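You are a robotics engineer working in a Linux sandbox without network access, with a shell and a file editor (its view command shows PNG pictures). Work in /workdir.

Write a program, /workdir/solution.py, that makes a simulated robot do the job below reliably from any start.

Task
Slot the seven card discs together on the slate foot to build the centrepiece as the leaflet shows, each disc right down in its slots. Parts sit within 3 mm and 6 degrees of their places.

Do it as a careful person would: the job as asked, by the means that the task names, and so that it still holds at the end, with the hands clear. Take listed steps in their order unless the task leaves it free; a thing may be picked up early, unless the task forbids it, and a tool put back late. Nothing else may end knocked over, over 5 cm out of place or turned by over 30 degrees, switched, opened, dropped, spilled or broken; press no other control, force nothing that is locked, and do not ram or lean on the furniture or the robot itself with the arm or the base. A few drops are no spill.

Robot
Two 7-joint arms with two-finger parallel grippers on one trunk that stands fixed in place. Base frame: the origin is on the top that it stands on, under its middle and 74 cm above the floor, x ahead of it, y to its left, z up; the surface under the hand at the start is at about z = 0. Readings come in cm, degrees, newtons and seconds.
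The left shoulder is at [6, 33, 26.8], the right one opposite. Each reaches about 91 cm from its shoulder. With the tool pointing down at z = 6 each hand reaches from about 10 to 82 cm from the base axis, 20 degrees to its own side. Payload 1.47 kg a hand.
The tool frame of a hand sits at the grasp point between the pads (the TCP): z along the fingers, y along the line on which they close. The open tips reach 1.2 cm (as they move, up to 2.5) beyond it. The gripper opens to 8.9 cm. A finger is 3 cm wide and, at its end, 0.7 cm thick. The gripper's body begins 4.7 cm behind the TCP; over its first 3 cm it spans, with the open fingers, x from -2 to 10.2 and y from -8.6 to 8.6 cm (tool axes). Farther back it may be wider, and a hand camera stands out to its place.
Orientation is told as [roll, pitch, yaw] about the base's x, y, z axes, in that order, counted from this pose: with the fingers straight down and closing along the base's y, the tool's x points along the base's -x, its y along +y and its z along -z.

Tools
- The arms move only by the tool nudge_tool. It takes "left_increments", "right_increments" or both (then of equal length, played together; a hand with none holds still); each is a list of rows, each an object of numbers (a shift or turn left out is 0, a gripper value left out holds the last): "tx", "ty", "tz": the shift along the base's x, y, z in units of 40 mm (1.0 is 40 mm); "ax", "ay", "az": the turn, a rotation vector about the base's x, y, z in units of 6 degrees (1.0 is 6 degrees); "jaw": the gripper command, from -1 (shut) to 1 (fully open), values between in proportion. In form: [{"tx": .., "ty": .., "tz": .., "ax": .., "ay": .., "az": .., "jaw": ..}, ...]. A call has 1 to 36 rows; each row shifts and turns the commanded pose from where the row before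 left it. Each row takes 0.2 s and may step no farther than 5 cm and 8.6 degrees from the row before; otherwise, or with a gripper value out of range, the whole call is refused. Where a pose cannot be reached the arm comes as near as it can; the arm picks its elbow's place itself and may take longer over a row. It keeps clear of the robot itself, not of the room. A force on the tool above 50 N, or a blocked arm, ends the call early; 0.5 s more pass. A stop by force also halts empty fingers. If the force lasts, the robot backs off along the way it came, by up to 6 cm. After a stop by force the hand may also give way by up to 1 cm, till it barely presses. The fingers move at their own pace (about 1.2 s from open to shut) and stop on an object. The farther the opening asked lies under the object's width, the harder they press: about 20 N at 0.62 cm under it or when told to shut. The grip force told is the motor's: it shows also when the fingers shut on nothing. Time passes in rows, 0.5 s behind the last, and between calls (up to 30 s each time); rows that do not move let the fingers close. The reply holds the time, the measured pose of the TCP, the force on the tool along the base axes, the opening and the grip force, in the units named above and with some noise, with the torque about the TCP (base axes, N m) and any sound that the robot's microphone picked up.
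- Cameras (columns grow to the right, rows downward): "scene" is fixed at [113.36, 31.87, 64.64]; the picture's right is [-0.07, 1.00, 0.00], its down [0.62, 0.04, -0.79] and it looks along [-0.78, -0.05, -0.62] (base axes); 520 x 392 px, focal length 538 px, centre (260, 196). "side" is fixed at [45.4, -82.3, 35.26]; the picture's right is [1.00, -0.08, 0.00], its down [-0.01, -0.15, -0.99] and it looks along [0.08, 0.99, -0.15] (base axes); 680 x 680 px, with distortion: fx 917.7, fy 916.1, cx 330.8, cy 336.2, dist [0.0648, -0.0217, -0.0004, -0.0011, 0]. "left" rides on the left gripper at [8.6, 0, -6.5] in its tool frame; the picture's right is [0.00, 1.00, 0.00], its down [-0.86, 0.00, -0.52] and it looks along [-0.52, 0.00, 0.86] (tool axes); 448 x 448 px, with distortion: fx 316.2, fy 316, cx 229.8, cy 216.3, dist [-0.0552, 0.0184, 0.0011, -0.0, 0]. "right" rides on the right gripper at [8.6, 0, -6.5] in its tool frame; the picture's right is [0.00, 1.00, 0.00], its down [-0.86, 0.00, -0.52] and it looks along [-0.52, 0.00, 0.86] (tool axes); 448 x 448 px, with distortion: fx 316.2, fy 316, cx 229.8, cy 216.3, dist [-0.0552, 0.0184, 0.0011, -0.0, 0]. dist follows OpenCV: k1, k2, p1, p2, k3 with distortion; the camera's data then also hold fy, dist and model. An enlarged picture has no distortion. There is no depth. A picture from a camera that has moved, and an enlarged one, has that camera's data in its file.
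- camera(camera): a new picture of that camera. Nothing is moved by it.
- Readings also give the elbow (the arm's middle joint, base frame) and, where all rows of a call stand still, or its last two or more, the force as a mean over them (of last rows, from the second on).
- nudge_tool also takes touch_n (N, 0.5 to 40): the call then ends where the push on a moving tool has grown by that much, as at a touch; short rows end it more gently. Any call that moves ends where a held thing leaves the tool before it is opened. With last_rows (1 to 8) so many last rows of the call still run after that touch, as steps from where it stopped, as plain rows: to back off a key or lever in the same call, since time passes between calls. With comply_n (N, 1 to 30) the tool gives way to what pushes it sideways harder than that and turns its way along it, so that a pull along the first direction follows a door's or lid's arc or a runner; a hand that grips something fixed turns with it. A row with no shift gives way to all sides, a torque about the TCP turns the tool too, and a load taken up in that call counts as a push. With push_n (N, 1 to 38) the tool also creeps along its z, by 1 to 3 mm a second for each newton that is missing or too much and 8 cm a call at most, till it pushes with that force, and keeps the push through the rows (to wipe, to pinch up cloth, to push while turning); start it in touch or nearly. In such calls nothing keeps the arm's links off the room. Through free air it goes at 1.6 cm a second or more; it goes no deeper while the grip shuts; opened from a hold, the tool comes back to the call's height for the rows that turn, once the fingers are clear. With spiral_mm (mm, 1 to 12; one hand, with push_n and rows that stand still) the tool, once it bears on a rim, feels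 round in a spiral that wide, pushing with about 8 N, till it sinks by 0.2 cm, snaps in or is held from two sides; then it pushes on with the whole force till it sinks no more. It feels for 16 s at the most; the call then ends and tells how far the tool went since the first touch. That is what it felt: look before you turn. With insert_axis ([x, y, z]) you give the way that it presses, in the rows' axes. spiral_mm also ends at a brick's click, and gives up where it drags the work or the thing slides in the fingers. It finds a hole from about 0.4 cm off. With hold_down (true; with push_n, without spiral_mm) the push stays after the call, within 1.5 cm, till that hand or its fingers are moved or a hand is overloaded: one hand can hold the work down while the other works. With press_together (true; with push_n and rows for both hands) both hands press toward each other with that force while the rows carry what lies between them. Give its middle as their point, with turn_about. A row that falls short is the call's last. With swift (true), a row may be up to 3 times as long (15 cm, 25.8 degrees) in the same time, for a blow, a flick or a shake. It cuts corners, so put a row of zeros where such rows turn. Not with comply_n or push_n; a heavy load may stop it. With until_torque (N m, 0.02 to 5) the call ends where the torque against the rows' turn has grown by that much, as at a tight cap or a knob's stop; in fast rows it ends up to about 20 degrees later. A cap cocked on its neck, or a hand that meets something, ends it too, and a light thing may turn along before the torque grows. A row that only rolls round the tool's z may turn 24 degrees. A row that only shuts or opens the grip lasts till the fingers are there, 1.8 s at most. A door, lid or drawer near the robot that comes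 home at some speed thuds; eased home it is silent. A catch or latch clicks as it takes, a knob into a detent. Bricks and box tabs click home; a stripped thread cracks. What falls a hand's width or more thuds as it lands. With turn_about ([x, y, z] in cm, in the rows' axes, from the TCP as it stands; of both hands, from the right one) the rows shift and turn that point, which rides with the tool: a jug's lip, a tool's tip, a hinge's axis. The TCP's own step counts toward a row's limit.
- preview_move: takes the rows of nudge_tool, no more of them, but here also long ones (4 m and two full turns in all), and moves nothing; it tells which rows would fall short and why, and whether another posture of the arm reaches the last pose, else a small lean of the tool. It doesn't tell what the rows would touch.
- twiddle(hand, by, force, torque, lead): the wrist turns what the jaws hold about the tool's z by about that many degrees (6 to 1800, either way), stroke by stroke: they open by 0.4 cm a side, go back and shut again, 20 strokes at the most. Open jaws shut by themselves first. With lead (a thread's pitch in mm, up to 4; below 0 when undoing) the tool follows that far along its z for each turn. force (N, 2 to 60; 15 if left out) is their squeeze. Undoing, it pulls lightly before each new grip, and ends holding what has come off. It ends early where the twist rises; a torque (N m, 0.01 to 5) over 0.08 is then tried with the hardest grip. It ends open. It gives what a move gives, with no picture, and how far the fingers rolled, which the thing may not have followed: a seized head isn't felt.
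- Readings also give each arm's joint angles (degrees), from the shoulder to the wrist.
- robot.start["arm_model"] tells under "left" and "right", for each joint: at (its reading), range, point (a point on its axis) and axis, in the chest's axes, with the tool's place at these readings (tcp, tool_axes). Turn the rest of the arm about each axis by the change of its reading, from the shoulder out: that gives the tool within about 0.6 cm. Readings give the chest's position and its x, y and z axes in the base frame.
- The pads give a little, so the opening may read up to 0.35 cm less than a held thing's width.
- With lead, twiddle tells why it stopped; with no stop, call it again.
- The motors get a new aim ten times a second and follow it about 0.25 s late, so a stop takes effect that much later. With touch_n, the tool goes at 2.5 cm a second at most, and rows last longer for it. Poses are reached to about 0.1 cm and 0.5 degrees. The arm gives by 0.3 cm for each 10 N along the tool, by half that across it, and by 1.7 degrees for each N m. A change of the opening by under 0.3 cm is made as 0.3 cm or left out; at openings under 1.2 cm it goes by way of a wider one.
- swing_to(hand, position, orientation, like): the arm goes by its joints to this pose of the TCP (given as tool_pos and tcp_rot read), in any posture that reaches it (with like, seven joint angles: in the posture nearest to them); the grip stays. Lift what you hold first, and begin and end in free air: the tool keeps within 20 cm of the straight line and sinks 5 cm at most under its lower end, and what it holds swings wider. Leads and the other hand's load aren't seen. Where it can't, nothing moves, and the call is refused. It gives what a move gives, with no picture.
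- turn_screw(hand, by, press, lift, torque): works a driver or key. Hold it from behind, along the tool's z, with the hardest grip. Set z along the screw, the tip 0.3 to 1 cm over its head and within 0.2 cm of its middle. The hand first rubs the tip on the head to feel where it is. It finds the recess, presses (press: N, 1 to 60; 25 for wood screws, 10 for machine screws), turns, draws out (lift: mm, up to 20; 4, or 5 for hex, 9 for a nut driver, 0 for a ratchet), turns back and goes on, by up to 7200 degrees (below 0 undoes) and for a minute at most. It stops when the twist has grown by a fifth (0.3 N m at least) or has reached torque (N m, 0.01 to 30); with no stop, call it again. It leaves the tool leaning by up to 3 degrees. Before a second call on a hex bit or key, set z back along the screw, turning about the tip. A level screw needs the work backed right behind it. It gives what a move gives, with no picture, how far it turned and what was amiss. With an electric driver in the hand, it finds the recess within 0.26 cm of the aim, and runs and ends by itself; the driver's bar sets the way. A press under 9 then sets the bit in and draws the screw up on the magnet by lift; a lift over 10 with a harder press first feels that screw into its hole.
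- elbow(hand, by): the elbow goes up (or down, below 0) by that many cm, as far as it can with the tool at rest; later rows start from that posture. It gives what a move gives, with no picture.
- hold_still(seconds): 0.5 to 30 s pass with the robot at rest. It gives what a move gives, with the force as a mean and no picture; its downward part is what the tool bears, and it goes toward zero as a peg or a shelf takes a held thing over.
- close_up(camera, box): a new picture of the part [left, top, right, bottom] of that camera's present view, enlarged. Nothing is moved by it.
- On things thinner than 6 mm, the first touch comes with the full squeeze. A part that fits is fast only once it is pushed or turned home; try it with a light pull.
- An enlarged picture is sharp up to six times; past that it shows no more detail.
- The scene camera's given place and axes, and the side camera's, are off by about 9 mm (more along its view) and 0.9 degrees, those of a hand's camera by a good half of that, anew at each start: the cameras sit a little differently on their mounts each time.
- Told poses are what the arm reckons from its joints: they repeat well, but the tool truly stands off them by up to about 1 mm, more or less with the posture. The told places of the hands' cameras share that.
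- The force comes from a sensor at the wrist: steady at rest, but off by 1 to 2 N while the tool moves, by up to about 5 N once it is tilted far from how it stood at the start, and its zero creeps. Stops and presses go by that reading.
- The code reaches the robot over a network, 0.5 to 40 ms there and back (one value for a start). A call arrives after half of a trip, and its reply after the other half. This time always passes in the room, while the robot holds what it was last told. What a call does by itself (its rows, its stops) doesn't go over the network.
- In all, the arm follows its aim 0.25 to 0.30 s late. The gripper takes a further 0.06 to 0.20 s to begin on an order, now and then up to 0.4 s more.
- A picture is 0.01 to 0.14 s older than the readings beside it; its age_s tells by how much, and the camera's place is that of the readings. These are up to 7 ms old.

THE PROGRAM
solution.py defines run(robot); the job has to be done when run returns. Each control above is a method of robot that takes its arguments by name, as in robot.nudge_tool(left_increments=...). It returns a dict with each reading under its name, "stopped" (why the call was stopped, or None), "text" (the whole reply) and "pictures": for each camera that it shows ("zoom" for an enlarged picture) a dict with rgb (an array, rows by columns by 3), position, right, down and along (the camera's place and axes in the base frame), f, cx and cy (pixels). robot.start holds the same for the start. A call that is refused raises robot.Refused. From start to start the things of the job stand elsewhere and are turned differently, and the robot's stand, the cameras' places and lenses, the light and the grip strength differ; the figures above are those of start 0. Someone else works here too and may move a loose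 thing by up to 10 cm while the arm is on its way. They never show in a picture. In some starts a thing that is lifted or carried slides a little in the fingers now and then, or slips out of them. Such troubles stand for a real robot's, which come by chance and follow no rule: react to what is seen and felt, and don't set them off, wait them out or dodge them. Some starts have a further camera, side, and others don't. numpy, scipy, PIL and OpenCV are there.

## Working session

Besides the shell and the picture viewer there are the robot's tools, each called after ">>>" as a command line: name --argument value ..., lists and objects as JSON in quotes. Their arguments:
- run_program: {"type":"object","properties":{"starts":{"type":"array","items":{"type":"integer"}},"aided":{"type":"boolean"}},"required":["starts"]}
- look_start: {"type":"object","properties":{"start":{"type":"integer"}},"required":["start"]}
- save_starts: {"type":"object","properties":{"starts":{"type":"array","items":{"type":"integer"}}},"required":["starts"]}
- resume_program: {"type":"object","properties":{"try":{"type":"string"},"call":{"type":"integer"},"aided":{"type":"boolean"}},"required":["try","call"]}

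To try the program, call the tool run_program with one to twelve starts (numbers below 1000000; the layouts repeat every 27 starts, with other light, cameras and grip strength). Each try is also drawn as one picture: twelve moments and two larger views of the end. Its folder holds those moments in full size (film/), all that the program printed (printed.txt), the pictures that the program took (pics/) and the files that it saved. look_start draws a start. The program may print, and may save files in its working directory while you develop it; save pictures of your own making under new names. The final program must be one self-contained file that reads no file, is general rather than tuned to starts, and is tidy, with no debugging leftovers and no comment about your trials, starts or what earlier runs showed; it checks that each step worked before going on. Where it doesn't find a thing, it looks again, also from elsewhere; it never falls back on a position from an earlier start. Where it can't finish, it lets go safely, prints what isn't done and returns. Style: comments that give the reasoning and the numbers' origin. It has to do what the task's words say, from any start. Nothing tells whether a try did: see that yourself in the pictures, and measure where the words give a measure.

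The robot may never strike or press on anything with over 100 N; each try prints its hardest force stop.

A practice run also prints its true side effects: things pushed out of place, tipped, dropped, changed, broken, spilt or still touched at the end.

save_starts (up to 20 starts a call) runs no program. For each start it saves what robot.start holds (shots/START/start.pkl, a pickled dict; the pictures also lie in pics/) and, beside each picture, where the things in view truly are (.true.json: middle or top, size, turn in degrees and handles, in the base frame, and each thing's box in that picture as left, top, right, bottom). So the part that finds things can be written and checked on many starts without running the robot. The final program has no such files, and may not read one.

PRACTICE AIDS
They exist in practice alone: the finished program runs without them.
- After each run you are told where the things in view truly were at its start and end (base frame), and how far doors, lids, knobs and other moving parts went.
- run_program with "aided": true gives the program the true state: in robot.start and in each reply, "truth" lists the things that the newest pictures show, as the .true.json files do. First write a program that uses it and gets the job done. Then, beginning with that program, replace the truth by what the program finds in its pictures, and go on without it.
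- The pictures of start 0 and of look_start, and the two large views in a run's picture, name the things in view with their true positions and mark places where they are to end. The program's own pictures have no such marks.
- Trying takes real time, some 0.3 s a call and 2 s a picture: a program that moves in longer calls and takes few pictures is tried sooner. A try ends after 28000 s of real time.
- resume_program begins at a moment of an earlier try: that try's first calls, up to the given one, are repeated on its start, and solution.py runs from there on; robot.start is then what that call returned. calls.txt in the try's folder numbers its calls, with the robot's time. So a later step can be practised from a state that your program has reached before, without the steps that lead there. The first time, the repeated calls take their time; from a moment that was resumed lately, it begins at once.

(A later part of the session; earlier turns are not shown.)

```bash
cd /workdir && sed -n 270,540p src/j_job.py && cat dev/tail.py dev/replay.py dev/rp.py dev/slips.py dev/calls.py
```

```text
            if cost >= best:
                break
            stroke = planners[hold.hand].stroke(T @ inv(hold.place), hold.opening, body.solids(hold.disc), STANDOFF)
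            if cost + stroke.cost < best:
                best, choice = cost + stroke.cost, (thing, hold, stroke)
        if choice is None:
            raise NoWay(f"no {colour} disc can be taken hold of")
        print("choose", round(best, 1), choice[0].name, choice[1].hand, "rim" * choice[1].by_rim, "tilt", round(tilt(choice[2].work)), "route", round(routes.cost(choice[1]), 1))  #D
        return choice

    def measure(self, thing, disc, views, spread):
        """Fit a disc that is about to be taken to the pictures, and note where it is."""
        T, fit = free_fit(disc.plate, thing.T @ disc.place, views, spread, self.body.plates(disc), search=len(views) == 1)
        debug("measure", fit, T, fit.x)  #D
        if fit.least_support() < 0.55:
            raise Astray(disc, T[:3, 3], "is not where it was")
        disc.place = inv(thing.T) @ T
        return levelled(T)

    def fetch(self):
        body, routes = self.body, Routes(self.body, self.tower)
        thing, hold, stroke = self.choose(routes)
        hand, disc, colour = hold.hand, hold.disc, hold.disc.colour
        # Measure the cameras before the disc is in the air: this hand's, and the other's if that may do the seating.
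        if routes.passes_on(hold) and min(routes.direct(other(hand), disc, spin) for spin in range(150, 211, 15)) < np.inf:
            self.calibrate(other(hand))
        self.calibrate(hand)
        self.failed.append((hand, stroke.work))
        # Seen by its face, a disc shows where it is in its plane and how it is spun.
        views = [self.regard(thing.T @ disc.place, [hand], 2.0, without=disc, near=stroke.at_far)[1]]
        if thing in self.racks:
            found, fit = locate(thing, thing.T, views, (1.5, 1.5, 0.2, 4))
            if fit.support() < 0.4:
                raise Missing(thing)
            thing.T = found
        T = self.measure(thing, disc, views, (0.3, 0.3, 0.2, 2, 4, 2))
        if thing in self.racks:
            self.note_card(views[0], thing, disc)
            self.sort_cards()
            if disc.colour != colour:
                return
        stroke, middle = self.approach(hold, T), hold.place[:3, 3]
        seating = routes.seating(hold)[1]
        body.jaws(hand, hold.opening)
        body.begin(hand, stroke, [seating.at_far, seating.at_work] if seating else [])
        # From just before it, it shows where the fingers have to go, and that it is still there.
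        body.reach(hand, stroke.near, middle)
        views.append(body.look(hand, around(T, 1.0)))
        T = self.measure(thing, disc, views, (0.15, 0.15, 0.1, 1, 2, 1))
        body.reach(hand, T @ inv(hold.place), middle)
        if hold.by_rim:
            body.move(hand, body.tool(hand) @ pose(z=DEPTH - tip_reach(hold.width) + middle[2]), step=0.2, touch_n=3)
        body.pinch(hold)
        thing.parts.remove(disc)
        if isinstance(thing, Stray):
            body.things.remove(thing)
        self.failed.pop()
        body.load = Hold(hand, disc, inv(body.tool(hand)) @ T).squared()
        self.lift_off()

    def lift_off(self):
        """Raise the disc that has just been taken; one that lies partly under something is first drawn out."""
        body, load = self.body, self.body.load
        tool, solids = body.tool(load.hand), body.solids()
        spheres = np.vstack([hand_balls(load.width), np.insert(carry(load.place, ring(RADIUS, 44)), 3, 0.25, axis=1)])

        def merit(shift):
            path = [pose(*shift[:2], rise) @ tool for rise in np.arange(0.6, 16, 0.4)] + [pose(*shift[:2] / 2, 0.4) @ tool]
            return min(room(path, spheres, solids), 0) - np.linalg.norm(shift) / 100

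        shifts = [np.zeros(2)] + [length * xy for length in (1.5, 3) for xy in ring(1, 12)[:, ::2] if load.by_rim]
        shift = pose(*max(shifts, key=merit))
        planner = body.planner(load.hand)
        body.exits[load.hand] = planner.above(shift @ tool)
        body.move(load.hand, pose(z=0.4 if shift[:2, 3].any() else 2) @ shift @ tool, touch_n=15)
        body.withdraw()

    # Bringing it to its seat

    def deliver(self):
        """Seat the disc that is being carried, or pass it to the other hand if that gets it there more surely."""
        body, routes = self.body, Routes(self.body, self.tower)
        if body.load.by_rim:
            self.look_at_load()
        cost, stroke, seat, same = routes.seating(body.load)
        if cost < HANDOVER or cost < routes.indirect(body.load):
            body.load.place = body.load.place @ same
            self.calibrate(body.load.hand)
            self.insert(seat, stroke)
        else:
            self.hand_over(*routes.meeting(body.load))

    def look_at_load(self, also=np.zeros((0, 3))):
        """Measure how the disc sits in the fingers; returns the picture, which takes in some other points too."""
        body, load = self.body, self.body.load
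        tool = body.tool(load.hand)
        # Of a disc held by its faces the camera sees the rim on its own side, down to where a slide may take it.
        strip = carry(tool, load.place[:3, 3] + [(1.6, 0, -3.2), (RADIUS, 0, 1.5), (RADIUS - 0.3, 0, 4.2)])
        view = body.look(load.hand, np.vstack([around(tool @ load.place, 0.7) if load.by_rim else strip, also]))
        if load.hand in body.camera_errors:
            body.load = in_fingers(view, load, body.tool(load.hand))
        return view

    def hand_over(self, hold, postures):
        body, giver, taker = self.body, self.body.load.hand, hold.hand
        (there, back), (_, ready) = postures
        body.jaws(taker, GAP + 0.6)
        body.go(giver, there, [back])
        body.swing(taker, ready)
        body.exits[taker] = body.tool(taker)
        # It is the same place on the disc that is taken, however the disc has slid meanwhile.
        self.look_at_load()
        T = body.tool(giver) @ body.load.place
        body.move(taker, T @ inv(hold.place) @ pose(z=-STANDOFF - 1), touch_n=8)
        body.reach(taker, T @ inv(hold.place), hold.place[:3, 3])
        body.pinch(hold)
        del body.exits[taker]
        body.exits[giver] = body.tool(giver) @ pose(z=-12)
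        opening, body.load = body.load.opening + 1, Hold(taker, hold.disc, inv(body.tool(taker)) @ T).squared()
        body.jaws(giver, opening)
        body.withdraw()
        body.jaws(giver, GAP)

    def aim(self, seat, spread):
        """From a picture of the tower and the held disc: the tool's pose that seats the disc."""
        body, tower = self.body, self.tower
        bearers, hand = tower.bearers(seat), body.load.hand
        tops = np.vstack([around(tower.T @ part.place, 0.3) for part in bearers])
        view = self.look_at_load(tops[tops[:, 2] > tops[:, 2].mean() - 1])
        held = [(body.load.disc.plate, body.tool(hand) @ body.load.place)]
        found, fit = locate(tower, tower.T, [view], (spread, spread, 0.05, 3 * spread), held)
        if fit.support() < 0.55:
            raise Missing(tower)
        tower.T, mouths = found, []
        # The discs below have some play in their own slots, so each is measured where it takes this one.
        for part in bearers:
            along = carry(inv(part.place), seat[:3, 3])[0]
            bearer, _ = free_fit(part.plate, tower.T @ part.place, [view], (0.08, 0.08, 0.03, 1.5, 0.5, 0.5), tower.plates(part) + held)
            mouths.append(carry(inv(tower.T @ seat) @ bearer, (along, 0, root(along) + 0.4)))
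        print("   mouths", np.ravel(mouths), "held", body.load.place[:3, 3], round(body.load.spin(), 1))  #D
        return tower.T @ seat @ pose(*np.mean(mouths, 0)[:2]) @ inv(body.load.place)

    def insert(self, seat, stroke):
        body, hand = self.body, self.body.load.hand
        body.begin(hand, stroke)
        goal = self.aim(seat, 1.5)
        body.move(hand, pose(z=MEETING + 0.7) @ goal, touch_n=4)
        # A slot takes an error of 0.17 along the disc; where it jams, places on either side are tried.
        along, height = (self.tower.T @ seat)[:3, 0], np.inf
        along = along * np.sign(along @ goal[:3, 0])
        for shift in (0, -0.2, 0.2, -0.4, 0.4, 0, None):
            goal = self.aim(seat, 0.25)
            jammed, height = height < np.inf, body.tool(hand)[2, 3] - goal[2, 3]
            if height < 0.5 or shift is None:
                break
            goal = pose(*shift * along) @ goal
            if jammed:
                body.lift(hand, 0.5)
            body.settle(hand, pose(z=height + 0.5 * jammed) @ goal, carry(body.load.place, (0, 0, -2.5)))
            stopped = body.move(hand, pose(z=-0.35) @ goal, touch_n=4)
            print("   insert", shift, bool(stopped), (body.tool(hand) - goal)[:3, 3], body.readings[hand + "_ft_force"])  #D
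        # Once it is in the slots below it stands by itself, and its round rim leads it to their middle.
        if height > (MEETING + SLOT_DEPTH) / 2:
            body.withdraw()
            self.set_down()
        self.unchecked = body.let_go().disc
        self.unchecked.place = seat
        self.tower.parts.append(self.unchecked)
        body.exits[hand] = body.planner(hand).above(body.tool(hand))
        body.withdraw()

    def set_down(self):
        """Put the disc that is being carried on a free spot of the table, between the tower and the robot."""
        body, load = self.body, self.body.load
        planner, solids = body.planner(load.hand, alone=True), body.solids()
        lowest = max(carry(load.place, ring(RADIUS, 36))[:, 2].max(), tip_reach(load.width))
        anchors = [thing.T[:2, 3] for thing in (self.tower, *self.racks)] + [arm.shoulder[:2] for arm in body.arms.values()]
        spots = np.insert(RANDOM.dirichlet(np.ones(len(anchors)), 300) @ anchors, 2, 0, axis=1)
        merits = np.minimum(distance(spots, solids), 12) - np.linalg.norm(spots - self.tower.T[:3, 3], axis=1) / 10
        strokes = [planner.stroke(viewpoint(spot, yaw, lowest + 0.5), load.opening, solids)
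                   for spot in spots[np.argsort(-merits)[:60:6]] for yaw in range(0, 360, 60)]
        stroke = min(strokes, key=lambda stroke: stroke.cost)
        body.begin(load.hand, stroke)
        body.move(load.hand, pose(z=-1.5) @ stroke.work, touch_n=3)
        body.let_go()
        body.withdraw()
        raise Astray(load.disc, stroke.work[:3, 3], "was set down")

    def inspect(self, discs, views=()):
        """Those of the tower's discs that a new picture does not show in their seats, and that picture."""
        body, tower = self.body, self.tower
        _, view = self.regard(tower.T @ discs[-1].place, HANDS, 2.0, views, discs[-1])
        found, fit = locate(tower, tower.T, [view], (0.6, 0.6, 0.05, 2))
        if fit.support() < 0.45:
            raise Missing(tower)
        tower.T, amiss = found, []
        for disc in discs:
            seat = tower.T @ disc.place
            T, fit = free_fit(disc.plate, seat, [view], (0.1, 0.05, 0.2, 1, 2, 1), tower.plates(disc))
            print("CHECK", disc.colour, (inv(seat) @ T)[:3, 3], rotvec(inv(seat) @ T), round(fit.support(), 2))  #D
            amiss += [disc] * (fit.support() < 0.65 or not seated(disc, inv(seat) @ T))
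        return amiss, view

    def check(self):
        """See that the last disc is right down in its slots; a second picture has to bear out a doubt."""
        amiss, view = self.inspect([self.unchecked])
        amiss = amiss and self.inspect(amiss, [view])[0]
        disc, self.unchecked = self.unchecked, None
        if amiss:
            raise Astray(disc, (self.tower.T @ disc.place)[:3, 3], "is not right down in its slots")

    # The whole job

    def step(self):
        """Do the next thing; returns False when nothing is left to do."""
        self.body.withdraw()
        if any(not isinstance(thing, Stray) for thing in self.lost):
            self.survey()
        elif self.body.load:
            self.deliver()
        elif self.lost:
            self.seek(self.lost[0])
        elif self.unchecked:
            self.check()
        elif self.tower.free_seats():
            print("=====", LEVELS[len(self.tower.discs())], self.body.readings["time"])  #D
            self.fetch()
        else:
            return False
        return True

    def take_in(self, trouble):
        """Bring what is known of the things into line with a step that failed."""
        body = self.body
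        # Only the leaflet stands tall enough to be in a swing's way, if it has been moved.
        thing = self.leaflet if isinstance(trouble, Bump) else trouble.thing if isinstance(trouble, Missing) else None
        if thing and thing not in self.lost:
            self.lost.append(thing)
        if isinstance(trouble, Astray):
            for thing in body.things:
                thing.parts = [part for part in thing.parts if part is not trouble.disc]
            body.things = [thing for thing in body.things if thing.parts] + [Stray(trouble.disc, trouble.near)]
            self.lost.append(body.things[-1])

    def build(self):
        for _ in range(SETBACKS):
            try:
                while self.step():
                    pass
                print("DONE", self.body.readings["time"])  #D
                return
            except Trouble as trouble:
                print("Setback:", trouble)
                self.take_in(trouble)
        self.give_up()

    def give_up(self):
        """Put down whatever is in the fingers, and say what is left to do."""
        with contextlib.suppress(Trouble):
            self.body.withdraw()
            if self.body.load:
                self.set_down()
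        left = LEVELS[len(self.tower.discs()) - bool(self.unchecked):]
        print("Not done: these discs are not in their slots:", ", ".join(left))


def run(robot):
    Job(robot).build()


# ---- development only
import pickle, traceback, os, time
np.set_printoptions(precision=2, suppress=True, linewidth=170, legacy='1.25')
SHOTS = []
VERBOSE = os.environ.get('DRAW') or os.environ.get('V')
_print = print
LOG = []
def print(*a):
    line = ' '.join(str(x) for x in a); LOG.append(line)
    if VERBOSE or line.startswith(('Setback', 'DONE', 'Not', 'Trace', 'calls', 'DEV')): _print(line[:2500 if line.startswith('Trace') else 200])
def draw(view,parts,others=(),scale=1.5):
    im=cv2.resize(view.rgb[:,:,::-1],None,fx=scale,fy=scale,interpolation=cv2.INTER_CUBIC)
    for i,(plate,T) in enumerate(parts):
        pts,n=view.edges(plate,T,[*parts[:i],*parts[i+1:],*others])
        px=view.project(carry(T,pts)); o,w=view.nearest_edge(px,n,2)
        for p,oo,ww in zip(px,o,w):
            cv2.circle(im,tuple(np.rint(((p+0.5)*scale-0.5)*8).astype(int)),7,(0,255,0) if ww>0.1 and abs(oo)<1.3 else (0,0,255),-1,cv2.LINE_AA,3)
    return im
def debug(tag, fit, T, more=""):
    n=len(SHOTS); SHOTS.append(tag)
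    print(f"[{n}]", tag, T[:3, 3], np.round(angles(T), 1), "support", [round(float(fit.support(view=k)), 2) for k in range(len(fit.views))], len(fit.weights), more)
    if os.environ.get('DRAW'):
        im=np.hstack([cv2.resize(draw(v, fit.parts(fit.x), fit.others),(672,672)) for v in fit.views])
        cv2.putText(im,f"{n} {tag}",(5,22),0,0.8,(0,255,255),2)
        cv2.imwrite(f"/workdir/view/dbg_{n:03d}.jpg", im)
def debug_trace(trace, T):
    n=len(SHOTS); SHOTS.append('trace'); print(f"[{n}] trace")
    if os.environ.get('DRAW'):
        g=cv2.cvtColor(((trace.gain+1)*127).astype(np.uint8),cv2.COLOR_GRAY2BGR)
        for p in trace.view.project(carry(T, ring(RADIUS, 60))): cv2.circle(g,tuple(np.clip(np.rint(p),-99,999).astype(int)),1,(0,0,255),-1)
        im=cv2.resize(np.hstack([trace.view.rgb[:,:,::-1],g]),(1344,672)); cv2.putText(im,f"{n} trace",(5,22),0,0.8,(0,255,255),2)
        cv2.imwrite(f"/workdir/view/dbg_{n:03d}.jpg", im)
class Recorder:
    def __init__(s, robot):
        s.robot, s.start, s.Refused, s.log = robot, robot.start, robot.Refused, []
    def __getattr__(s, name):
        def call(**k):
            try:
                r = getattr(s.robot, name)(**k)
            except s.Refused as e:
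                s.log.append((name, k, str(e))); print("   REFUSED", name, e); raise
            q = dict(r); q['pictures'] = {c: {a: b for a, b in p.items() if a != 'rgb'} for c, p in r.get('pictures', {}).items()}
            s.log.append((name, k, q))
            if r.get('stopped') and not k.get('touch_n'): print("   STOPPED", len(s.log), name, r['stopped'])
            if name == 'swing_to':
                d = np.array(r[k['hand'] + '_joint angles']) - k['like']
                if np.abs(d).max() > 12: print("   swing off", len(s.log), np.round(k['like']), d.round())
            return r
        return call
_run = run
def run(robot):
    rec = Recorder(robot); t0 = time.process_time()
    _take_in = Job.take_in
    def take_in(self, trouble):
        print("DEV at call", len(rec.log), self.body.readings['time']); _take_in(self, trouble)
    Job.take_in = take_in
    try:
        _run(rec)
    except Exception:
        print(traceback.format_exc())
    finally:
        st = dict(robot.start); st['pictures'] = {c: {a: b for a, b in p.items() if a != 'rgb'} for c, p in st['pictures'].items()}
        pickle.dump((st, rec.log), open('log.pkl', 'wb'))
        print("calls", len(rec.log), "cpu", round(time.process_time() - t0))
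        open('full.txt', 'w').write('\n'.join(LOG) + '\n')
"""load(run) -> start, log with pictures put back; Fake(run) replays them in order."""
import pickle,cv2,glob,os
def load(run):
    d=glob.glob(f'/workdir/runs/{run}*')[0]
    st,L=pickle.load(open(d+'/log.pkl','rb'))
    for c,p in st['pictures'].items(): p['rgb']=cv2.imread(f'{d}/pics/000_{c}.png')[:,:,::-1]
    files=iter(sorted((f for f in glob.glob(d+'/pics/*.png') if '/000_' not in f),key=lambda f:int(os.path.basename(f).split('_')[0])))
    for name,k,r in L:
        if isinstance(r,str): continue
        for c,p in r.get('pictures',{}).items():
            p['file']=next(files); assert p['file'].endswith(c+'.png'); p['rgb']=cv2.imread(p['file'])[:,:,::-1]
    return st,L
class Fake:
    class Refused(Exception): pass
    def __init__(s,run): s.start,s.L=load(run); s.i=0
    def __getattr__(s,name):
        def call(**k):
            if s.i>=len(s.L): raise SystemExit('end of log')
            n,kk,r=s.L[s.i]; s.i+=1
            if n!=name: raise SystemExit(f'diverged at {s.i}: {name} vs {n}')
            if isinstance(r,str): raise s.Refused(r)
            return r
        return call
"""replay a run with the present code: DRAW=1 python3 dev/rp.py 012"""
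import glob,sys,os
for f in sorted(glob.glob('/workdir/src/*.py'))+['/workdir/dev/tail.py','/workdir/dev/replay.py']: exec(compile(open(f).read(),f,'exec'))
_run(Fake(sys.argv[1]))
import sys; sys.path.insert(0,'/workdir/dev')
exec(open('/workdir/src/a_head.py').read()); import pickle,glob
np.set_printoptions(precision=2,suppress=True,linewidth=170)
for run in sys.argv[1:]:
    st,L=pickle.load(open(glob.glob(f'/workdir/runs/{run}*')[0]+'/log.pkl','rb')); R=dict(st)
    for i,(n,k,r) in enumerate(L):
        if isinstance(r,str): continue
        R.update(r)
        if n in('close_up','camera') and 'truth' in r:
            for h in HANDS:
                if R[h+'_gripper_width']<0.5:
                    T=pose(*R[h+'_tool_pos']); T[:3,:3]=Rotation.from_euler('xyz',R[h+'_tcp_rot'],degrees=True).as_matrix(); T=T@DOWN
                    tr=r['truth']['things'] if isinstance(r['truth'],dict) else r['truth']
                    for t in tr:
                        if t['name']=='slotted disc' and 'centre' in t and np.linalg.norm(carry(inv(T),t['centre'])-[0,0,2.7])<3:
                            print(run,i,R['time'],h,carry(inv(T),t['centre'])-[0,0,2.7],'tilt',t.get('tilt'),t.get('foot_top_z'),'tool',R[h+'_tcp_rot'])
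"""python3 dev/calls.py RUN from to"""
import sys,pickle,glob,numpy as np
np.set_printoptions(precision=2,suppress=True,linewidth=200,legacy='1.25')
st,L=pickle.load(open(glob.glob(f'/workdir/runs/{sys.argv[1]}*')[0]+'/log.pkl','rb'))
a,b=int(sys.argv[2]),int(sys.argv[3])
for i,(n,k,r) in enumerate(L,1):
    if not a<=i<=b: continue
    if isinstance(r,str): print(i,n,'REFUSED',r[:200]); continue
    h=k.get('hand') or ('left' if 'left_increments' in k else 'right' if 'right_increments' in k else k.get('camera'))
    s=f"{i} {r.get('time')} {n} {h or ''} "
    if n=='swing_to': s+=f"-> {np.array(k['position'])} like {np.round(k['like'])} "
    if n=='nudge_tool':
        rows=k[h+'_increments']; s+=f"d{np.array([4*sum(x.get(c,0) for x in rows) for c in ('tx','ty','tz')])} jaw{rows[0].get('jaw','')} "[:60]
    if h in('left','right') and h+'_tool_pos' in r: s+=f"at {r[h+'_tool_pos']} {r[h+'_tcp_rot']} w{r[h+'_gripper_width']} g{r[h+'_grip_force']} F{r[h+'_ft_force']} "
    if n=='swing_to': s+=str(np.round(r[h+'_joint angles']))
    print(s,(r.get('stopped') or '')[:90], r.get('heard') or '')
```

```bash
cd /workdir && ls runs && grep -n "Setback\|DEV\|choose\|=====" runs/020*/full.txt | cut -c1-150 && python3 dev/slips.py 020 | cut -c1-150 | awk 'NR%1==0' | head -80
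```

```text
003_start3
004_start3
005_start3
006_start3
007_start3
008_start3
009_start3
010_start1
010_start3
010_start7
011_start3
012_start3
013_start3
014_start3
015_start3
016_start3
017_start3
018_start1
018_start3
018_start7
019_start3
020_start3
21:===== pink 28.5
22:choose 18.7 rack for 3 left  tilt 0 route 3.4
65:===== pink 124.5
66:choose 9.1 rack for 4 left  tilt 0 route 4.2
72:Setback: a pink disc has slipped out of the fingers
73:DEV at call 117 149.7
82:===== pink 163.7
83:choose 79.7 loose pink disc left rim tilt 18 route 53.6
127:Setback: a pink disc was set down
128:DEV at call 237 306.2
139:===== pink 325.2
140:choose 9.2 loose pink disc right  tilt 5 route 3.5
173:Setback: a pink disc was set down
174:DEV at call 330 415.6
183:===== pink 433.2
184:choose 73.4 loose pink disc right rim tilt 0 route 54.2
191:Setback: a pink disc has slipped out of the fingers
192:DEV at call 358 463.6
195:Setback: the right arm was stopped on its way: stopped (right hand): the held thing left the tool; the commanded pose is now the measured one
196:DEV at call 359 464.9
206:===== pink 491.4
207:choose 73.3 loose pink disc right rim tilt 0 route 54.2
215:Setback: a pink disc has slipped out of the fingers
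216:DEV at call 391 520.8
225:===== pink 535.6
226:choose 89.3 loose pink disc right rim tilt 0 route 70.9
233:Setback: a pink disc has slipped out of the fingers
234:DEV at call 422 566.1
243:===== pink 584.2
244:choose 81.0 loose pink disc right rim tilt 0 route 60.2
248:Setback: a pink disc has slipped out of the fingers
249:DEV at call 446 604.1
258:===== pink 619.3
259:choose 80.7 loose pink disc right rim tilt 0 route 60.2
267:Setback: a pink disc has slipped out of the fingers
268:DEV at call 475 648.5
277:===== pink 663.6
278:choose 74.4 loose pink disc right rim tilt 3 route 54.2
299:===== grey 738.4
300:choose 6.6 rack for 3 left  tilt 0 route 3.5
318:Setback: the foot is not where it was
319:DEV at call 564 778.5
336:===== grey 813.2
337:choose 7.1 rack for 4 right  tilt 0 route 3.7
354:===== green 863.0
355:choose 6.6 rack for 3 left  tilt 0 route 3.5
372:===== green 910.3
373:choose 8.3 rack for 4 left  tilt 0 route 4.3
390:===== gold 957.7
391:choose 7.5 rack for 4 right  tilt 0 route 4.1
020 56 80.8 left [-0.01  0.05 -0.  ] tilt 0 [9.1, 16.2] tool [0.0, 0.3, 120.3]
020 59 84.7 left [-0.04  0.01 -0.06] tilt 0 [4.7, 11.7] tool [0.0, 0.3, 119.8]
020 62 87.7 left [-0.1   0.02 -0.1 ] tilt 0 [3.3, 10.4] tool [0.1, 0.3, 119.8]
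020 70 95.6 left [-0.04 -0.01 -0.03] tilt 0 [3.5, 10.5] tool [0.1, 0.3, 120.3]
020 75 100.3 left [-0.03 -0.05 -0.05] tilt 0 [3.0, 10.0] tool [-0.3, 0.0, 120.3]
020 80 104.7 left [-0.08 -0.05 -0.05] tilt 0 [3.5, 10.5] tool [0.0, 0.4, 120.7]
020 85 109.4 left [-0.11 -0.02 -0.08] tilt 1 [3.0, 10.1] tool [0.3, 0.1, 120.7]
020 93 117.5 left [-0.09 -0.04 -0.06] tilt 0 [3.0, 10.0] tool [-0.1, 0.3, 120.6]
020 180 246.4 right [ 0.2 -0.  -0. ] tilt 180 [12.1, 19.1] tool [0.1, -1.5, -57.4]
020 183 253.5 right [0.11 0.05 0.02] tilt 179 [6.6, 13.7] tool [0.1, -0.9, 81.2]
020 190 258.8 right [0.11 0.05 0.01] tilt 179 [6.6, 13.7] tool [0.1, -0.9, 81.2]
020 198 264.9 right [0.22 0.03 0.06] tilt 179 [7.1, 14.2] tool [0.1, -1.0, 81.1]
020 206 271.0 right [0.17 0.02 0.07] tilt 179 [7.6, 14.7] tool [0.1, -1.0, 81.1]
020 214 277.1 right [ 0.17  0.03 -0.01] tilt 179 [8.1, 15.2] tool [0.1, -1.0, 81.1]
020 222 283.2 right [0.14 0.05 0.05] tilt 179 [8.6, 15.6] tool [0.1, -0.9, 81.1]
020 230 289.2 right [0.11 0.03 0.07] tilt 179 [9.1, 16.2] tool [0.1, -0.9, 81.1]
020 273 356.0 right [-0.07 -0.01  0.1 ] tilt 180 [12.1, 19.1] tool [-0.2, 0.1, -57.4]
020 276 363.8 right [-0.04 -0.01  0.08] tilt 180 [6.6, 13.6] tool [0.0, -0.1, 80.7]
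020 283 369.9 right [-0.01  0.05  0.1 ] tilt 180 [6.5, 13.5] tool [0.0, -0.1, 81.2]
020 291 376.0 right [-0.03  0.05  0.13] tilt 180 [7.0, 14.0] tool [0.0, -0.1, 81.2]
020 299 382.0 right [-0.06  0.04  0.06] tilt 180 [7.6, 14.6] tool [0.0, -0.1, 81.2]
020 307 388.1 right [-0.07 -0.01  0.17] tilt 180 [8.0, 15.1] tool [0.0, -0.1, 81.2]
020 315 394.2 right [-0.06 -0.01  0.07] tilt 180 [8.5, 15.6] tool [0.0, -0.1, 80.7]
020 323 400.2 right [-0.06  0.03  0.14] tilt 180 [9.0, 16.0] tool [0.0, -0.1, 80.7]
020 519 720.9 left [-0.04 -0.01 -0.03] tilt 179 [12.1, 19.2] tool [0.3, 1.6, 122.3]
020 522 726.0 left [-0.05 -0.03 -0.03] tilt 180 [4.9, 12.0] tool [-0.3, 1.4, 122.3]
020 526 730.8 left [-0.   -0.03 -0.05] tilt 180 [2.1, 9.1] tool [0.0, 2.0, 122.2]
020 549 764.2 left [-0.18  0.01  2.46] tilt 1 [10.2, 17.4] tool [0.0, 0.3, -147.9]
020 552 767.4 left [-0.21  0.01  2.49] tilt 1 [8.1, 15.2] tool [0.0, 0.3, -148.4]
020 557 772.8 left [-0.14 -0.08  2.45] tilt 2 [6.4, 13.6] tool [0.0, 0.3, -148.4]
020 563 778.5 left [-0.15 -0.05  2.46] tilt 2 [6.9, 14.1] tool [0.0, 0.3, -148.4]
020 566 788.1 left [-0.12  0.03  2.48] tilt 1 [29.3, 36.4] tool [-0.2, 0.2, -147.8]
020 567 788.1 left [-0.12  0.03  2.48] tilt 1 [29.2, 36.4] tool [-0.2, 0.2, -147.8]
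020 568 788.1 left [-0.12  0.03  2.48] tilt 1 [29.2, 36.4] tool [-0.2, 0.2, -147.8]
020 571 791.1 left [-0.15  0.09  2.43] tilt 1 [29.3, 36.4] tool [-0.1, 0.1, -141.0]
020 572 791.1 left [-0.15  0.09  2.43] tilt 1 [29.3, 36.4] tool [-0.1, 0.1, -141.0]
020 575 794.5 left [-0.11  0.03  2.39] tilt 1 [10.3, 17.4] tool [-0.3, 0.1, -147.8]
020 578 797.5 left [-0.19  0.05  2.44] tilt 1 [8.4, 15.6] tool [0.4, 0.2, -147.8]
020 585 805.7 left [-0.2  -0.04  2.47] tilt 1 [5.7, 12.8] tool [0.1, 0.1, -148.1]
020 615 845.4 right [-0.13  0.    0.05] tilt 0 [15.7, 22.7] tool [0.0, 0.0, -148.0]
020 618 850.6 right [-0.06 -0.04  0.01] tilt 0 [8.6, 15.6] tool [0.0, 0.0, -147.5]
020 621 854.2 right [-0.09 -0.02  0.04] tilt 0 [5.7, 12.7] tool [0.0, 0.0, -147.5]
020 646 889.4 left [ 0.06  0.04 -0.19] tilt 0 [16.5, 23.5] tool [-0.1, 0.0, 122.2]
020 649 897.7 left [ 0.04 -0.01 -0.14] tilt 1 [12.0, 19.0] tool [0.3, -0.1, -58.3]
020 653 902.1 left [-0.01 -0.05 -0.19] tilt 1 [9.3, 16.3] tool [-0.2, -0.3, -57.8]
020 677 933.5 left [ 0.19 -0.04  0.04] tilt 0 [19.4, 26.3] tool [0.1, -0.4, 122.2]
020 680 941.7 left [ 0.11 -0.05 -0.05] tilt 0 [12.2, 19.2] tool [-0.1, -0.4, -58.0]
020 687 949.6 left [ 0.08  0.01 -0.01] tilt 0 [9.4, 16.4] tool [-0.1, -0.5, -58.1]
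020 716 992.3 right [-0.11  0.    0.35] tilt 0 [20.3, 27.3] tool [0.0, 0.1, -148.1]
020 719 1000.6 right [-0.1   0.03  0.28] tilt 0 [16.5, 23.5] tool [0.0, -0.1, 34.5]
020 726 1008.7 right [-0.08 -0.05  0.32] tilt 0 [13.3, 20.3] tool [0.0, 0.0, 32.5]
```

```bash
cd /workdir && sed -n 21,72p runs/020*/full.txt | cut -c1-170; python3 dev/calls.py 020 50 118 | cut -c1-220
```

```text
===== pink 28.5
choose 18.7 rack for 3 left  tilt 0 route 3.4
[3] locate foot [46.09 20.56  0.51] [30.  0.  0.] support [0.96] 542 
[4] locate foot [45.96 20.78  0.53] [30.  0.  0.] support [0.95] 544 
[5] locate foot [45.61 20.72  0.51] [29.9  0.   0. ] support [0.98] 542 
[6] locate foot [45.33 20.66  0.44] [30.  0.  0.] support [0.96] 522 
[7] locate foot [45.33 20.35  0.5 ] [29.9  0.   0. ] support [0.95] 508 
calibration left [ 0.    0.66 -0.    0.09 -0.19 -0.6   0.21 -0.41  0.31  0.12  0.32 -0.05] 0.037
[8] locate rack for 3 [64.   29.41  0.04] [26.5  0.   0. ] support [0.63] 726 
[9] measure [61.55 34.34  4.26] [26.5 -2.3  0. ] support [0.93] 277 [ 0.    0.01  0.01  0.02 -2.28  0.03]
   card [ 0.58  0.07 -0.18] [0, 29, 128, 47] [239, 239, 126, 165]
[10] measure [61.55 34.3   4.21] [26.3 -2.3  0. ] support [0.93, 1.0] 520 [-0.02 -0.03 -0.04  0.02 -0.05 -0.19]
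[11] in fingers [ 0.04 -0.03  2.37] [ 0.2 -0.3 -0.2] support [0.91] 132 
[12] locate foot [45.71 20.38  0.01] [30.1  0.   0. ] support [0.93] 538 
   mouths [-2.   -0.   -1.41  2.01  0.   -1.41] held [ 0.04 -0.03  2.37] 179.7
[13] in fingers [ 0.19 -0.02  2.98] [ 0.1 -0.3 -0.2] support [0.77] 145 
[14] locate foot [45.7  20.34  0.03] [30.  0.  0.] support [0.96] 465 
   mouths [-2.  -0.  -1.4  2.   0.  -1.4] held [ 0.19 -0.02  2.98] 179.7
   insert 0 True [ 0.02 -0.06  0.86] [-0.1, 0.1, -0.2]
[15] in fingers [ 0.36 -0.03  3.26] [ 0.2 -0.3 -0.2] support [0.56] 149 
[16] locate foot [45.67 20.35  0.02] [30.1  0.   0. ] support [0.97] 406 
   mouths [-2.01  0.   -1.4   2.   -0.   -1.4 ] held [ 0.36 -0.03  3.26] 179.7
   insert -0.2 True [ 0.01 -0.05  0.79] [-0.3, -0.3, 0.9]
[17] in fingers [ 0.26 -0.03  2.79] [ 0.2 -0.3 -0.2] support [0.76] 135 
[18] locate foot [45.66 20.36  0.02] [30.2  0.   0. ] support [0.97] 419 
   mouths [-2.01  0.   -1.4   2.    0.   -1.4 ] held [ 0.26 -0.03  2.79] 179.7
   insert 0.2 True [ 0.03 -0.06  0.73] [0.1, -0.1, -0.1]
[19] in fingers [ 0.1  -0.08  2.36] [ 0.1 -0.3 -0.1] support [0.81] 131 
[20] locate foot [45.66 20.41  0.02] [30.7  0.   0. ] support [0.95] 401 
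   mouths [-2.  -0.  -1.4  2.  -0.  -1.4] held [ 0.1  -0.08  2.36] 179.7
   insert -0.4 True [ 0.04 -0.    1.67] [-0.3, -0.1, 0.7]
[21] in fingers [ 0.08 -0.08  2.61] [ 0.1 -0.2 -0.2] support [0.78] 142 
[22] locate foot [45.63 20.43  0.03] [30.7  0.   0. ] support [0.97] 426 
   mouths [-2.  -0.  -1.4  2.   0.  -1.4] held [ 0.1  -0.08  2.36] 179.7
   insert 0.4 True [0.02 0.04 1.23] [-0.4, 1.1, 0.5]
[23] in fingers [ 0.08 -0.05  2.33] [ 0.1 -0.3 -0.1] support [0.87] 134 
[24] locate foot [45.64 20.42  0.01] [30.7  0.   0. ] support [0.97] 403 
   mouths [-2.01 -0.   -1.4   2.   -0.   -1.4 ] held [ 0.1  -0.05  2.36] 179.7
   insert 0 True [-0.03  0.08  1.16] [0.4, -0.1, 0.2]
[25] in fingers [ 0.1  -0.09  2.34] [ 0.7 -0.2  0.5] support [0.94] 104 
[26] locate foot [45.51 20.6  -0.  ] [32.  0.  0.] support [0.94] 397 
   mouths [-2.01 -0.   -1.4   2.   -0.   -1.4 ] held [ 0.1  -0.09  2.36] 179.7
[27] locate foot [45.54 20.66  0.01] [32.  0.  0.] support [0.94] 652 
CHECK pink [-0.01 -0.   -0.  ] [-0.19 -0.31  0.38] 0.95
===== pink 124.5
choose 9.1 rack for 4 left  tilt 0 route 4.2
[28] locate rack for 4 [27.41 10.61  0.05] [64.5  0.   0. ] support [0.65] 1004 
[29] measure [29.9   9.41  4.28] [64.5 -1.9  0.1] support [0.9] 256 [-0.01 -0.01  0.02  0.09 -1.94 -0.04]
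   card [0.59 0.07 0.15] [1, 29, 131, 47] [204, 204, 98, 143]
[30] measure [29.87  9.45  4.21] [64.4 -1.9  0.1] support [0.91, 0.94] 497 [ 0.02  0.04 -0.06 -0.04  0.07 -0.08]
   STOPPED 117 nudge_tool stopped in row 3 (left hand): the held thing left the tool; the commanded pose is now the measured one
Setback: a pink disc has slipped out of the fingers
50 72.4 nudge_tool left d[-0.03  0.04  0.02] jaw at [61.4, 34.27, 6.92] [-0.2, 2.6, -153.6] w1.8 g0.1 F[-0.1, 0.0, -0.1]   
51 73.6 nudge_tool left d[ 0.02 -0.02 -0.01] jaw at [61.4, 34.27, 6.91] [-0.2, 2.6, -153.6] w1.8 g0.0 F[-0.3, 0.1, 0.0]   
52 75.0 nudge_tool left d[0 0 0] jaw-1.0 at [61.5, 34.25, 6.9] [-0.1, 2.6, -153.6] w0.24 g20.9 F[0.0, -0.5, -0.1]   
53 76.3 nudge_tool left d[0. 0. 2.] jaw at [61.4, 34.27, 8.86] [-0.2, 2.6, -153.6] w0.24 g20.2 F[-0.2, 0.5, -0.1]   
54 77.5 nudge_tool left d[ 0.1  -0.02  7.04] jaw at [61.48, 34.15, 15.89] [-0.2, 2.6, -153.5] w0.24 g20.2 F[-0.4, 0.1, -0.5]   
55 79.7 swing_to left -> [47.48 21.35 15.29] like [ 12.  -2.   3. 132.   0.  49. -44.] at [47.5, 21.31, 15.3] [0.0, 0.3, 120.2] w0.24 g20.8 F[0.0, 0.2, 0.2] [  4.  -2.  12. 132.   1.  49. -45.]  
56 80.8 hold_still    
57 None close_up left   
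58 83.7 nudge_tool left d[-0.16  0.09 -4.48] jaw at [47.35, 21.5, 10.83] [0.0, 0.3, 119.8] w0.24 g20.1 F[-0.4, -0.1, 0.1]   
59 84.7 hold_still    
60 None close_up left   
61 86.6 nudge_tool left d[-0.    0.02 -2.58] jaw at [47.34, 21.44, 9.47] [0.1, 0.3, 119.8] w0.24 g20.8 F[-0.1, 0.1, -0.2]  stopped in row 2 (left hand): the force on the tool changed by as much as was asked; the c 
62 87.7 hold_still    
63 None close_up left   
64 88.9 nudge_tool left d[0.  0.  0.5] jaw at [47.29, 21.46, 10.01] [0.1, 0.3, 119.8] w0.24 g20.7 F[0.1, 0.4, -0.3]   
65 90.0 nudge_tool left d[-0.2   0.37 -0.01] jaw at [47.14, 21.8, 10.01] [0.1, 0.3, 120.3] w0.24 g20.8 F[-0.5, 0.3, 0.0]   
66 91.2 nudge_tool left d[-0.03  0.02 -0.01] jaw at [47.15, 21.79, 10.01] [0.1, 0.3, 120.3] w0.24 g20.6 F[-0.5, 0.3, -0.1]   
67 92.3 nudge_tool left d[-0.03  0.03 -0.01] jaw at [47.06, 21.91, 9.98] [0.1, 0.3, 120.3] w0.24 g20.3 F[0.0, 0.3, 0.2]   
68 93.5 nudge_tool left d[ 0.02 -0.04  0.01] jaw at [47.06, 21.84, 9.98] [0.0, 0.3, 120.3] w0.24 g20.7 F[0.4, 0.3, 0.0]   
69 94.5 nudge_tool left d[ 0.03 -0.01 -1.45] jaw at [47.1, 21.78, 9.67] [0.1, 0.3, 120.3] w0.24 g20.7 F[-0.3, -0.3, 0.9]  stopped in row 1 (left hand): the force on the tool changed by as much as was asked; the c 
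70 95.6 hold_still    
71 None close_up left   
72 96.8 nudge_tool left d[0.  0.  0.5] jaw at [47.07, 21.83, 10.18] [0.1, 0.3, 120.3] w0.24 g20.4 F[-0.4, 0.1, -0.3]   
73 97.9 nudge_tool left d[ 0.25 -0.42 -0.01] jaw at [47.32, 21.41, 10.2] [0.1, 0.3, 120.3] w0.24 g20.4 F[0.0, 0.2, 0.0]   
74 99.3 nudge_tool left d[ 0.   -0.   -2.15] jaw at [47.35, 21.35, 9.13] [-0.3, 0.0, 120.3] w0.24 g20.6 F[0.1, -0.1, -0.1]  stopped in row 1 (left hand): the force on the tool changed by as much as was asked; the c 
75 100.3 hold_still    
76 None close_up left   
77 101.6 nudge_tool left d[0.  0.  0.5] jaw at [47.31, 21.36, 9.63] [-0.4, 0.0, 120.3] w0.24 g20.5 F[0.4, 0.3, -0.1]   
78 102.7 nudge_tool left d[-0.26  0.47  0.02] jaw at [47.09, 21.82, 9.65] [0.0, 0.4, 120.7] w0.24 g20.2 F[0.0, -0.7, 0.3]   
79 103.7 nudge_tool left d[-0.04  0.01 -2.02] jaw at [47.09, 21.83, 9.65] [0.0, 0.4, 120.7] w0.24 g20.4 F[-0.3, -0.1, 0.7]  stopped in row 1 (left hand): the force on the tool changed by as much as was asked; the c 
80 104.7 hold_still    
81 None close_up left   
82 105.9 nudge_tool left d[0.  0.  0.5] jaw at [47.07, 21.82, 10.12] [-0.1, 0.4, 120.7] w0.24 g20.6 F[0.0, 0.0, 0.0]   
83 107.0 nudge_tool left d[ 0.36 -0.66  0.03] jaw at [47.41, 21.16, 10.15] [-0.1, 0.4, 120.7] w0.24 g20.3 F[-0.1, 0.1, 0.0]   
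84 108.3 nudge_tool left d[ 0.02 -0.   -2.51] jaw at [47.45, 21.2, 9.22] [0.3, 0.0, 120.7] w0.24 g20.3 F[-0.4, 1.1, 0.5]  stopped in row 2 (left hand): the force on the tool changed by as much as was asked; the c 
85 109.4 hold_still    
86 None close_up left   
87 110.6 nudge_tool left d[0.  0.  0.5] jaw at [47.45, 21.22, 9.73] [0.3, 0.1, 120.7] w0.24 g20.6 F[-0.3, 0.0, 0.0]   
88 111.7 nudge_tool left d[-0.2   0.29 -0.01] jaw at [47.29, 21.37, 9.75] [-0.1, 0.7, 120.6] w0.24 g20.9 F[1.4, -1.9, -0.2]   
89 112.9 nudge_tool left d[-0.04  0.14 -0.03] jaw at [47.29, 21.49, 9.76] [-0.1, 0.5, 120.5] w0.24 g20.3 F[1.5, -3.1, 0.7]   
90 114.0 nudge_tool left d[-0.03  0.02 -0.02] jaw at [47.3, 21.49, 9.75] [-0.1, 0.5, 120.5] w0.24 g20.9 F[1.6, -3.0, 0.6]   
91 115.2 nudge_tool left d[-0.04  0.02 -0.02] jaw at [47.26, 21.55, 9.74] [-0.2, 0.5, 120.6] w0.24 g20.8 F[2.4, -2.9, 0.6]   
92 116.4 nudge_tool left d[-0.01 -0.04 -2.12] jaw at [47.22, 21.59, 9.13] [-0.1, 0.1, 120.7] w0.24 g20.8 F[0.4, -0.1, 0.2]  stopped in row 1 (left hand): the force on the tool changed by as much as was asked; the c 
93 117.5 hold_still    
94 None close_up left   
95 118.9 nudge_tool left d[0 0 0] jaw-0.5955056179775281 at [47.12, 21.73, 9.13] [0.3, 0.0, 120.6] w1.8 g0.0 F[-0.1, 0.2, 0.2]   
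96 120.5 nudge_tool left d[ 0.  0. 10.] jaw at [47.12, 21.65, 19.08] [0.2, 0.0, 120.7] w1.8 g0.0 F[-0.2, -0.1, -0.4]   
97 122.3 swing_to left -> [40.55 21.12 33.85] like [ 19. -22.   0. 120.   0.  82. -72.] at [40.55, 21.18, 33.88] [-0.2, 0.3, 89.2] w1.8 g0.1 F[-0.2, 0.0, -0.1] [ 19. -22.  -0. 121.   0.  81. -72.]  
98 123.5 swing_to left -> [44.86 17.25 19.6 ] like [ 21.  -7.   1. 131.   0.  57. -96.] at [44.83, 17.25, 19.56] [0.4, 0.0, 61.8] w1.8 g0.1 F[-0.2, 0.3, 0.0] [ 23.  -7.  -1. 130.  -0.  57. -96.]  
99 124.5 hold_still    
100 None close_up left   
101 127.6 swing_to left -> [37.45 13.   38.99] like [ 33. -19.  -0. 109.  -0.  90. -58.] at [37.43, 12.99, 39.06] [-0.3, 0.1, 89.0] w1.8 g0.1 F[0.1, 0.4, 0.7] [ 32. -19.   0. 110.   0.  89. -59.]  
102 129.3 swing_to left -> [32.9  4.8 18.2] like [ 45. -12.   1. 138.   0.  54.  -9.] at [32.89, 4.77, 18.18] [0.2, -0.1, 124.9] w1.8 g0.1 F[-0.2, 0.2, 0.0] [ 43. -12.   3. 138.   1.  54. -10.]  
103 130.3 hold_still    
104 None close_up left   
105 131.7 nudge_tool left d[0 0 0] jaw-0.5955056179775281 at [32.92, 4.81, 18.2] [0.2, 0.0, 124.9] w1.8 g0.0 F[-0.1, 0.2, 0.0]   
106 133.4 swing_to right -> [ 5.99  3.01 50.08] like [ 90. -13.   0.  85.  -0. 108.   0.] at [5.98, 3.02, 50.08] [0.1, 0.2, -90.0] w1.76 g0.1 F[-0.3, -0.5, -0.2] [ 85. -13.   4.  85.   1. 108.  -1.]  
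107 134.6 swing_to right -> [17.24 -5.87 51.64] like [ 66. -11.  -7.  79.  12. 127.  -5.] at [17.27, -5.89, 51.67] [-14.4, -12.0, -108.4] w1.76 g0.0 F[0.0, -0.9, 0.2] [ 64. -12.  -6.  79.  12. 127.  -6.]  
108 136.0 swing_to right -> [ 37.13 -15.01  42.14] like [ 30. -20.   0. 105.   0.  95.   0.] at [37.12, -15.09, 42.11] [0.1, -0.2, -150.2] w1.76 g0.1 F[-0.2, -0.6, 0.0] [ 30. -20.   0. 105.   0.  95.   0.]  
109 137.7 swing_to left -> [31.93  6.61 26.41] like [ 46. -20.   0. 131.  -1.  70. -49.] at [31.91, 6.64, 26.46] [-0.4, -1.1, 84.7] w1.8 g0.0 F[-0.1, 0.3, 0.0] [ 47. -20.  -1. 131.  -2.  70. -48.]  
110 138.8 swing_to left -> [29.81  9.19 18.47] like [ 46. -22.   0. 146.  -2.  57. -68.] at [29.81, 9.15, 18.51] [0.2, -2.1, 64.3] w1.8 g0.1 F[-0.3, 0.2, -0.1] [ 47. -22.  -1. 146.  -3.  57. -68.]  
111 142.2 nudge_tool left d[-0.    0.04 -7.04] jaw at [29.81, 9.21, 11.38] [0.3, -2.1, 64.4] w1.8 g0.0 F[-0.1, 0.4, 0.2]   
112 143.2 hold_still    
113 None close_up left   
114 145.7 nudge_tool left d[ 0.02  0.18 -4.51] jaw at [29.84, 9.41, 6.9] [0.1, -1.6, 64.4] w1.8 g0.0 F[-0.1, 0.3, 0.3]   
115 147.1 nudge_tool left d[0 0 0] jaw-1.0 at [29.83, 9.4, 6.89] [0.1, -1.6, 64.4] w0.24 g20.1 F[-0.1, 0.3, 0.3]   
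116 148.4 nudge_tool left d[0. 0. 2.] jaw at [29.82, 9.42, 8.85] [0.1, -1.6, 64.4] w0.24 g20.7 F[0.0, 0.5, -0.1]   
117 149.7 nudge_tool left d[ 0.01 -0.02  7.04] jaw at [29.81, 9.4, 16.01] [-0.1, -1.6, 64.4] w0.0 g19.5 F[0.0, 0.1, 0.2]  stopped in row 3 (left hand): the held thing left the tool; the commanded pose is now the  
118 150.4 nudge_tool left d[ 0.02  0.   -0.12] jaw at [29.81, 9.41, 15.88] [0.1, -1.6, 64.4] w0.0 g18.7 F[0.0, 0.3, 0.1]   
```

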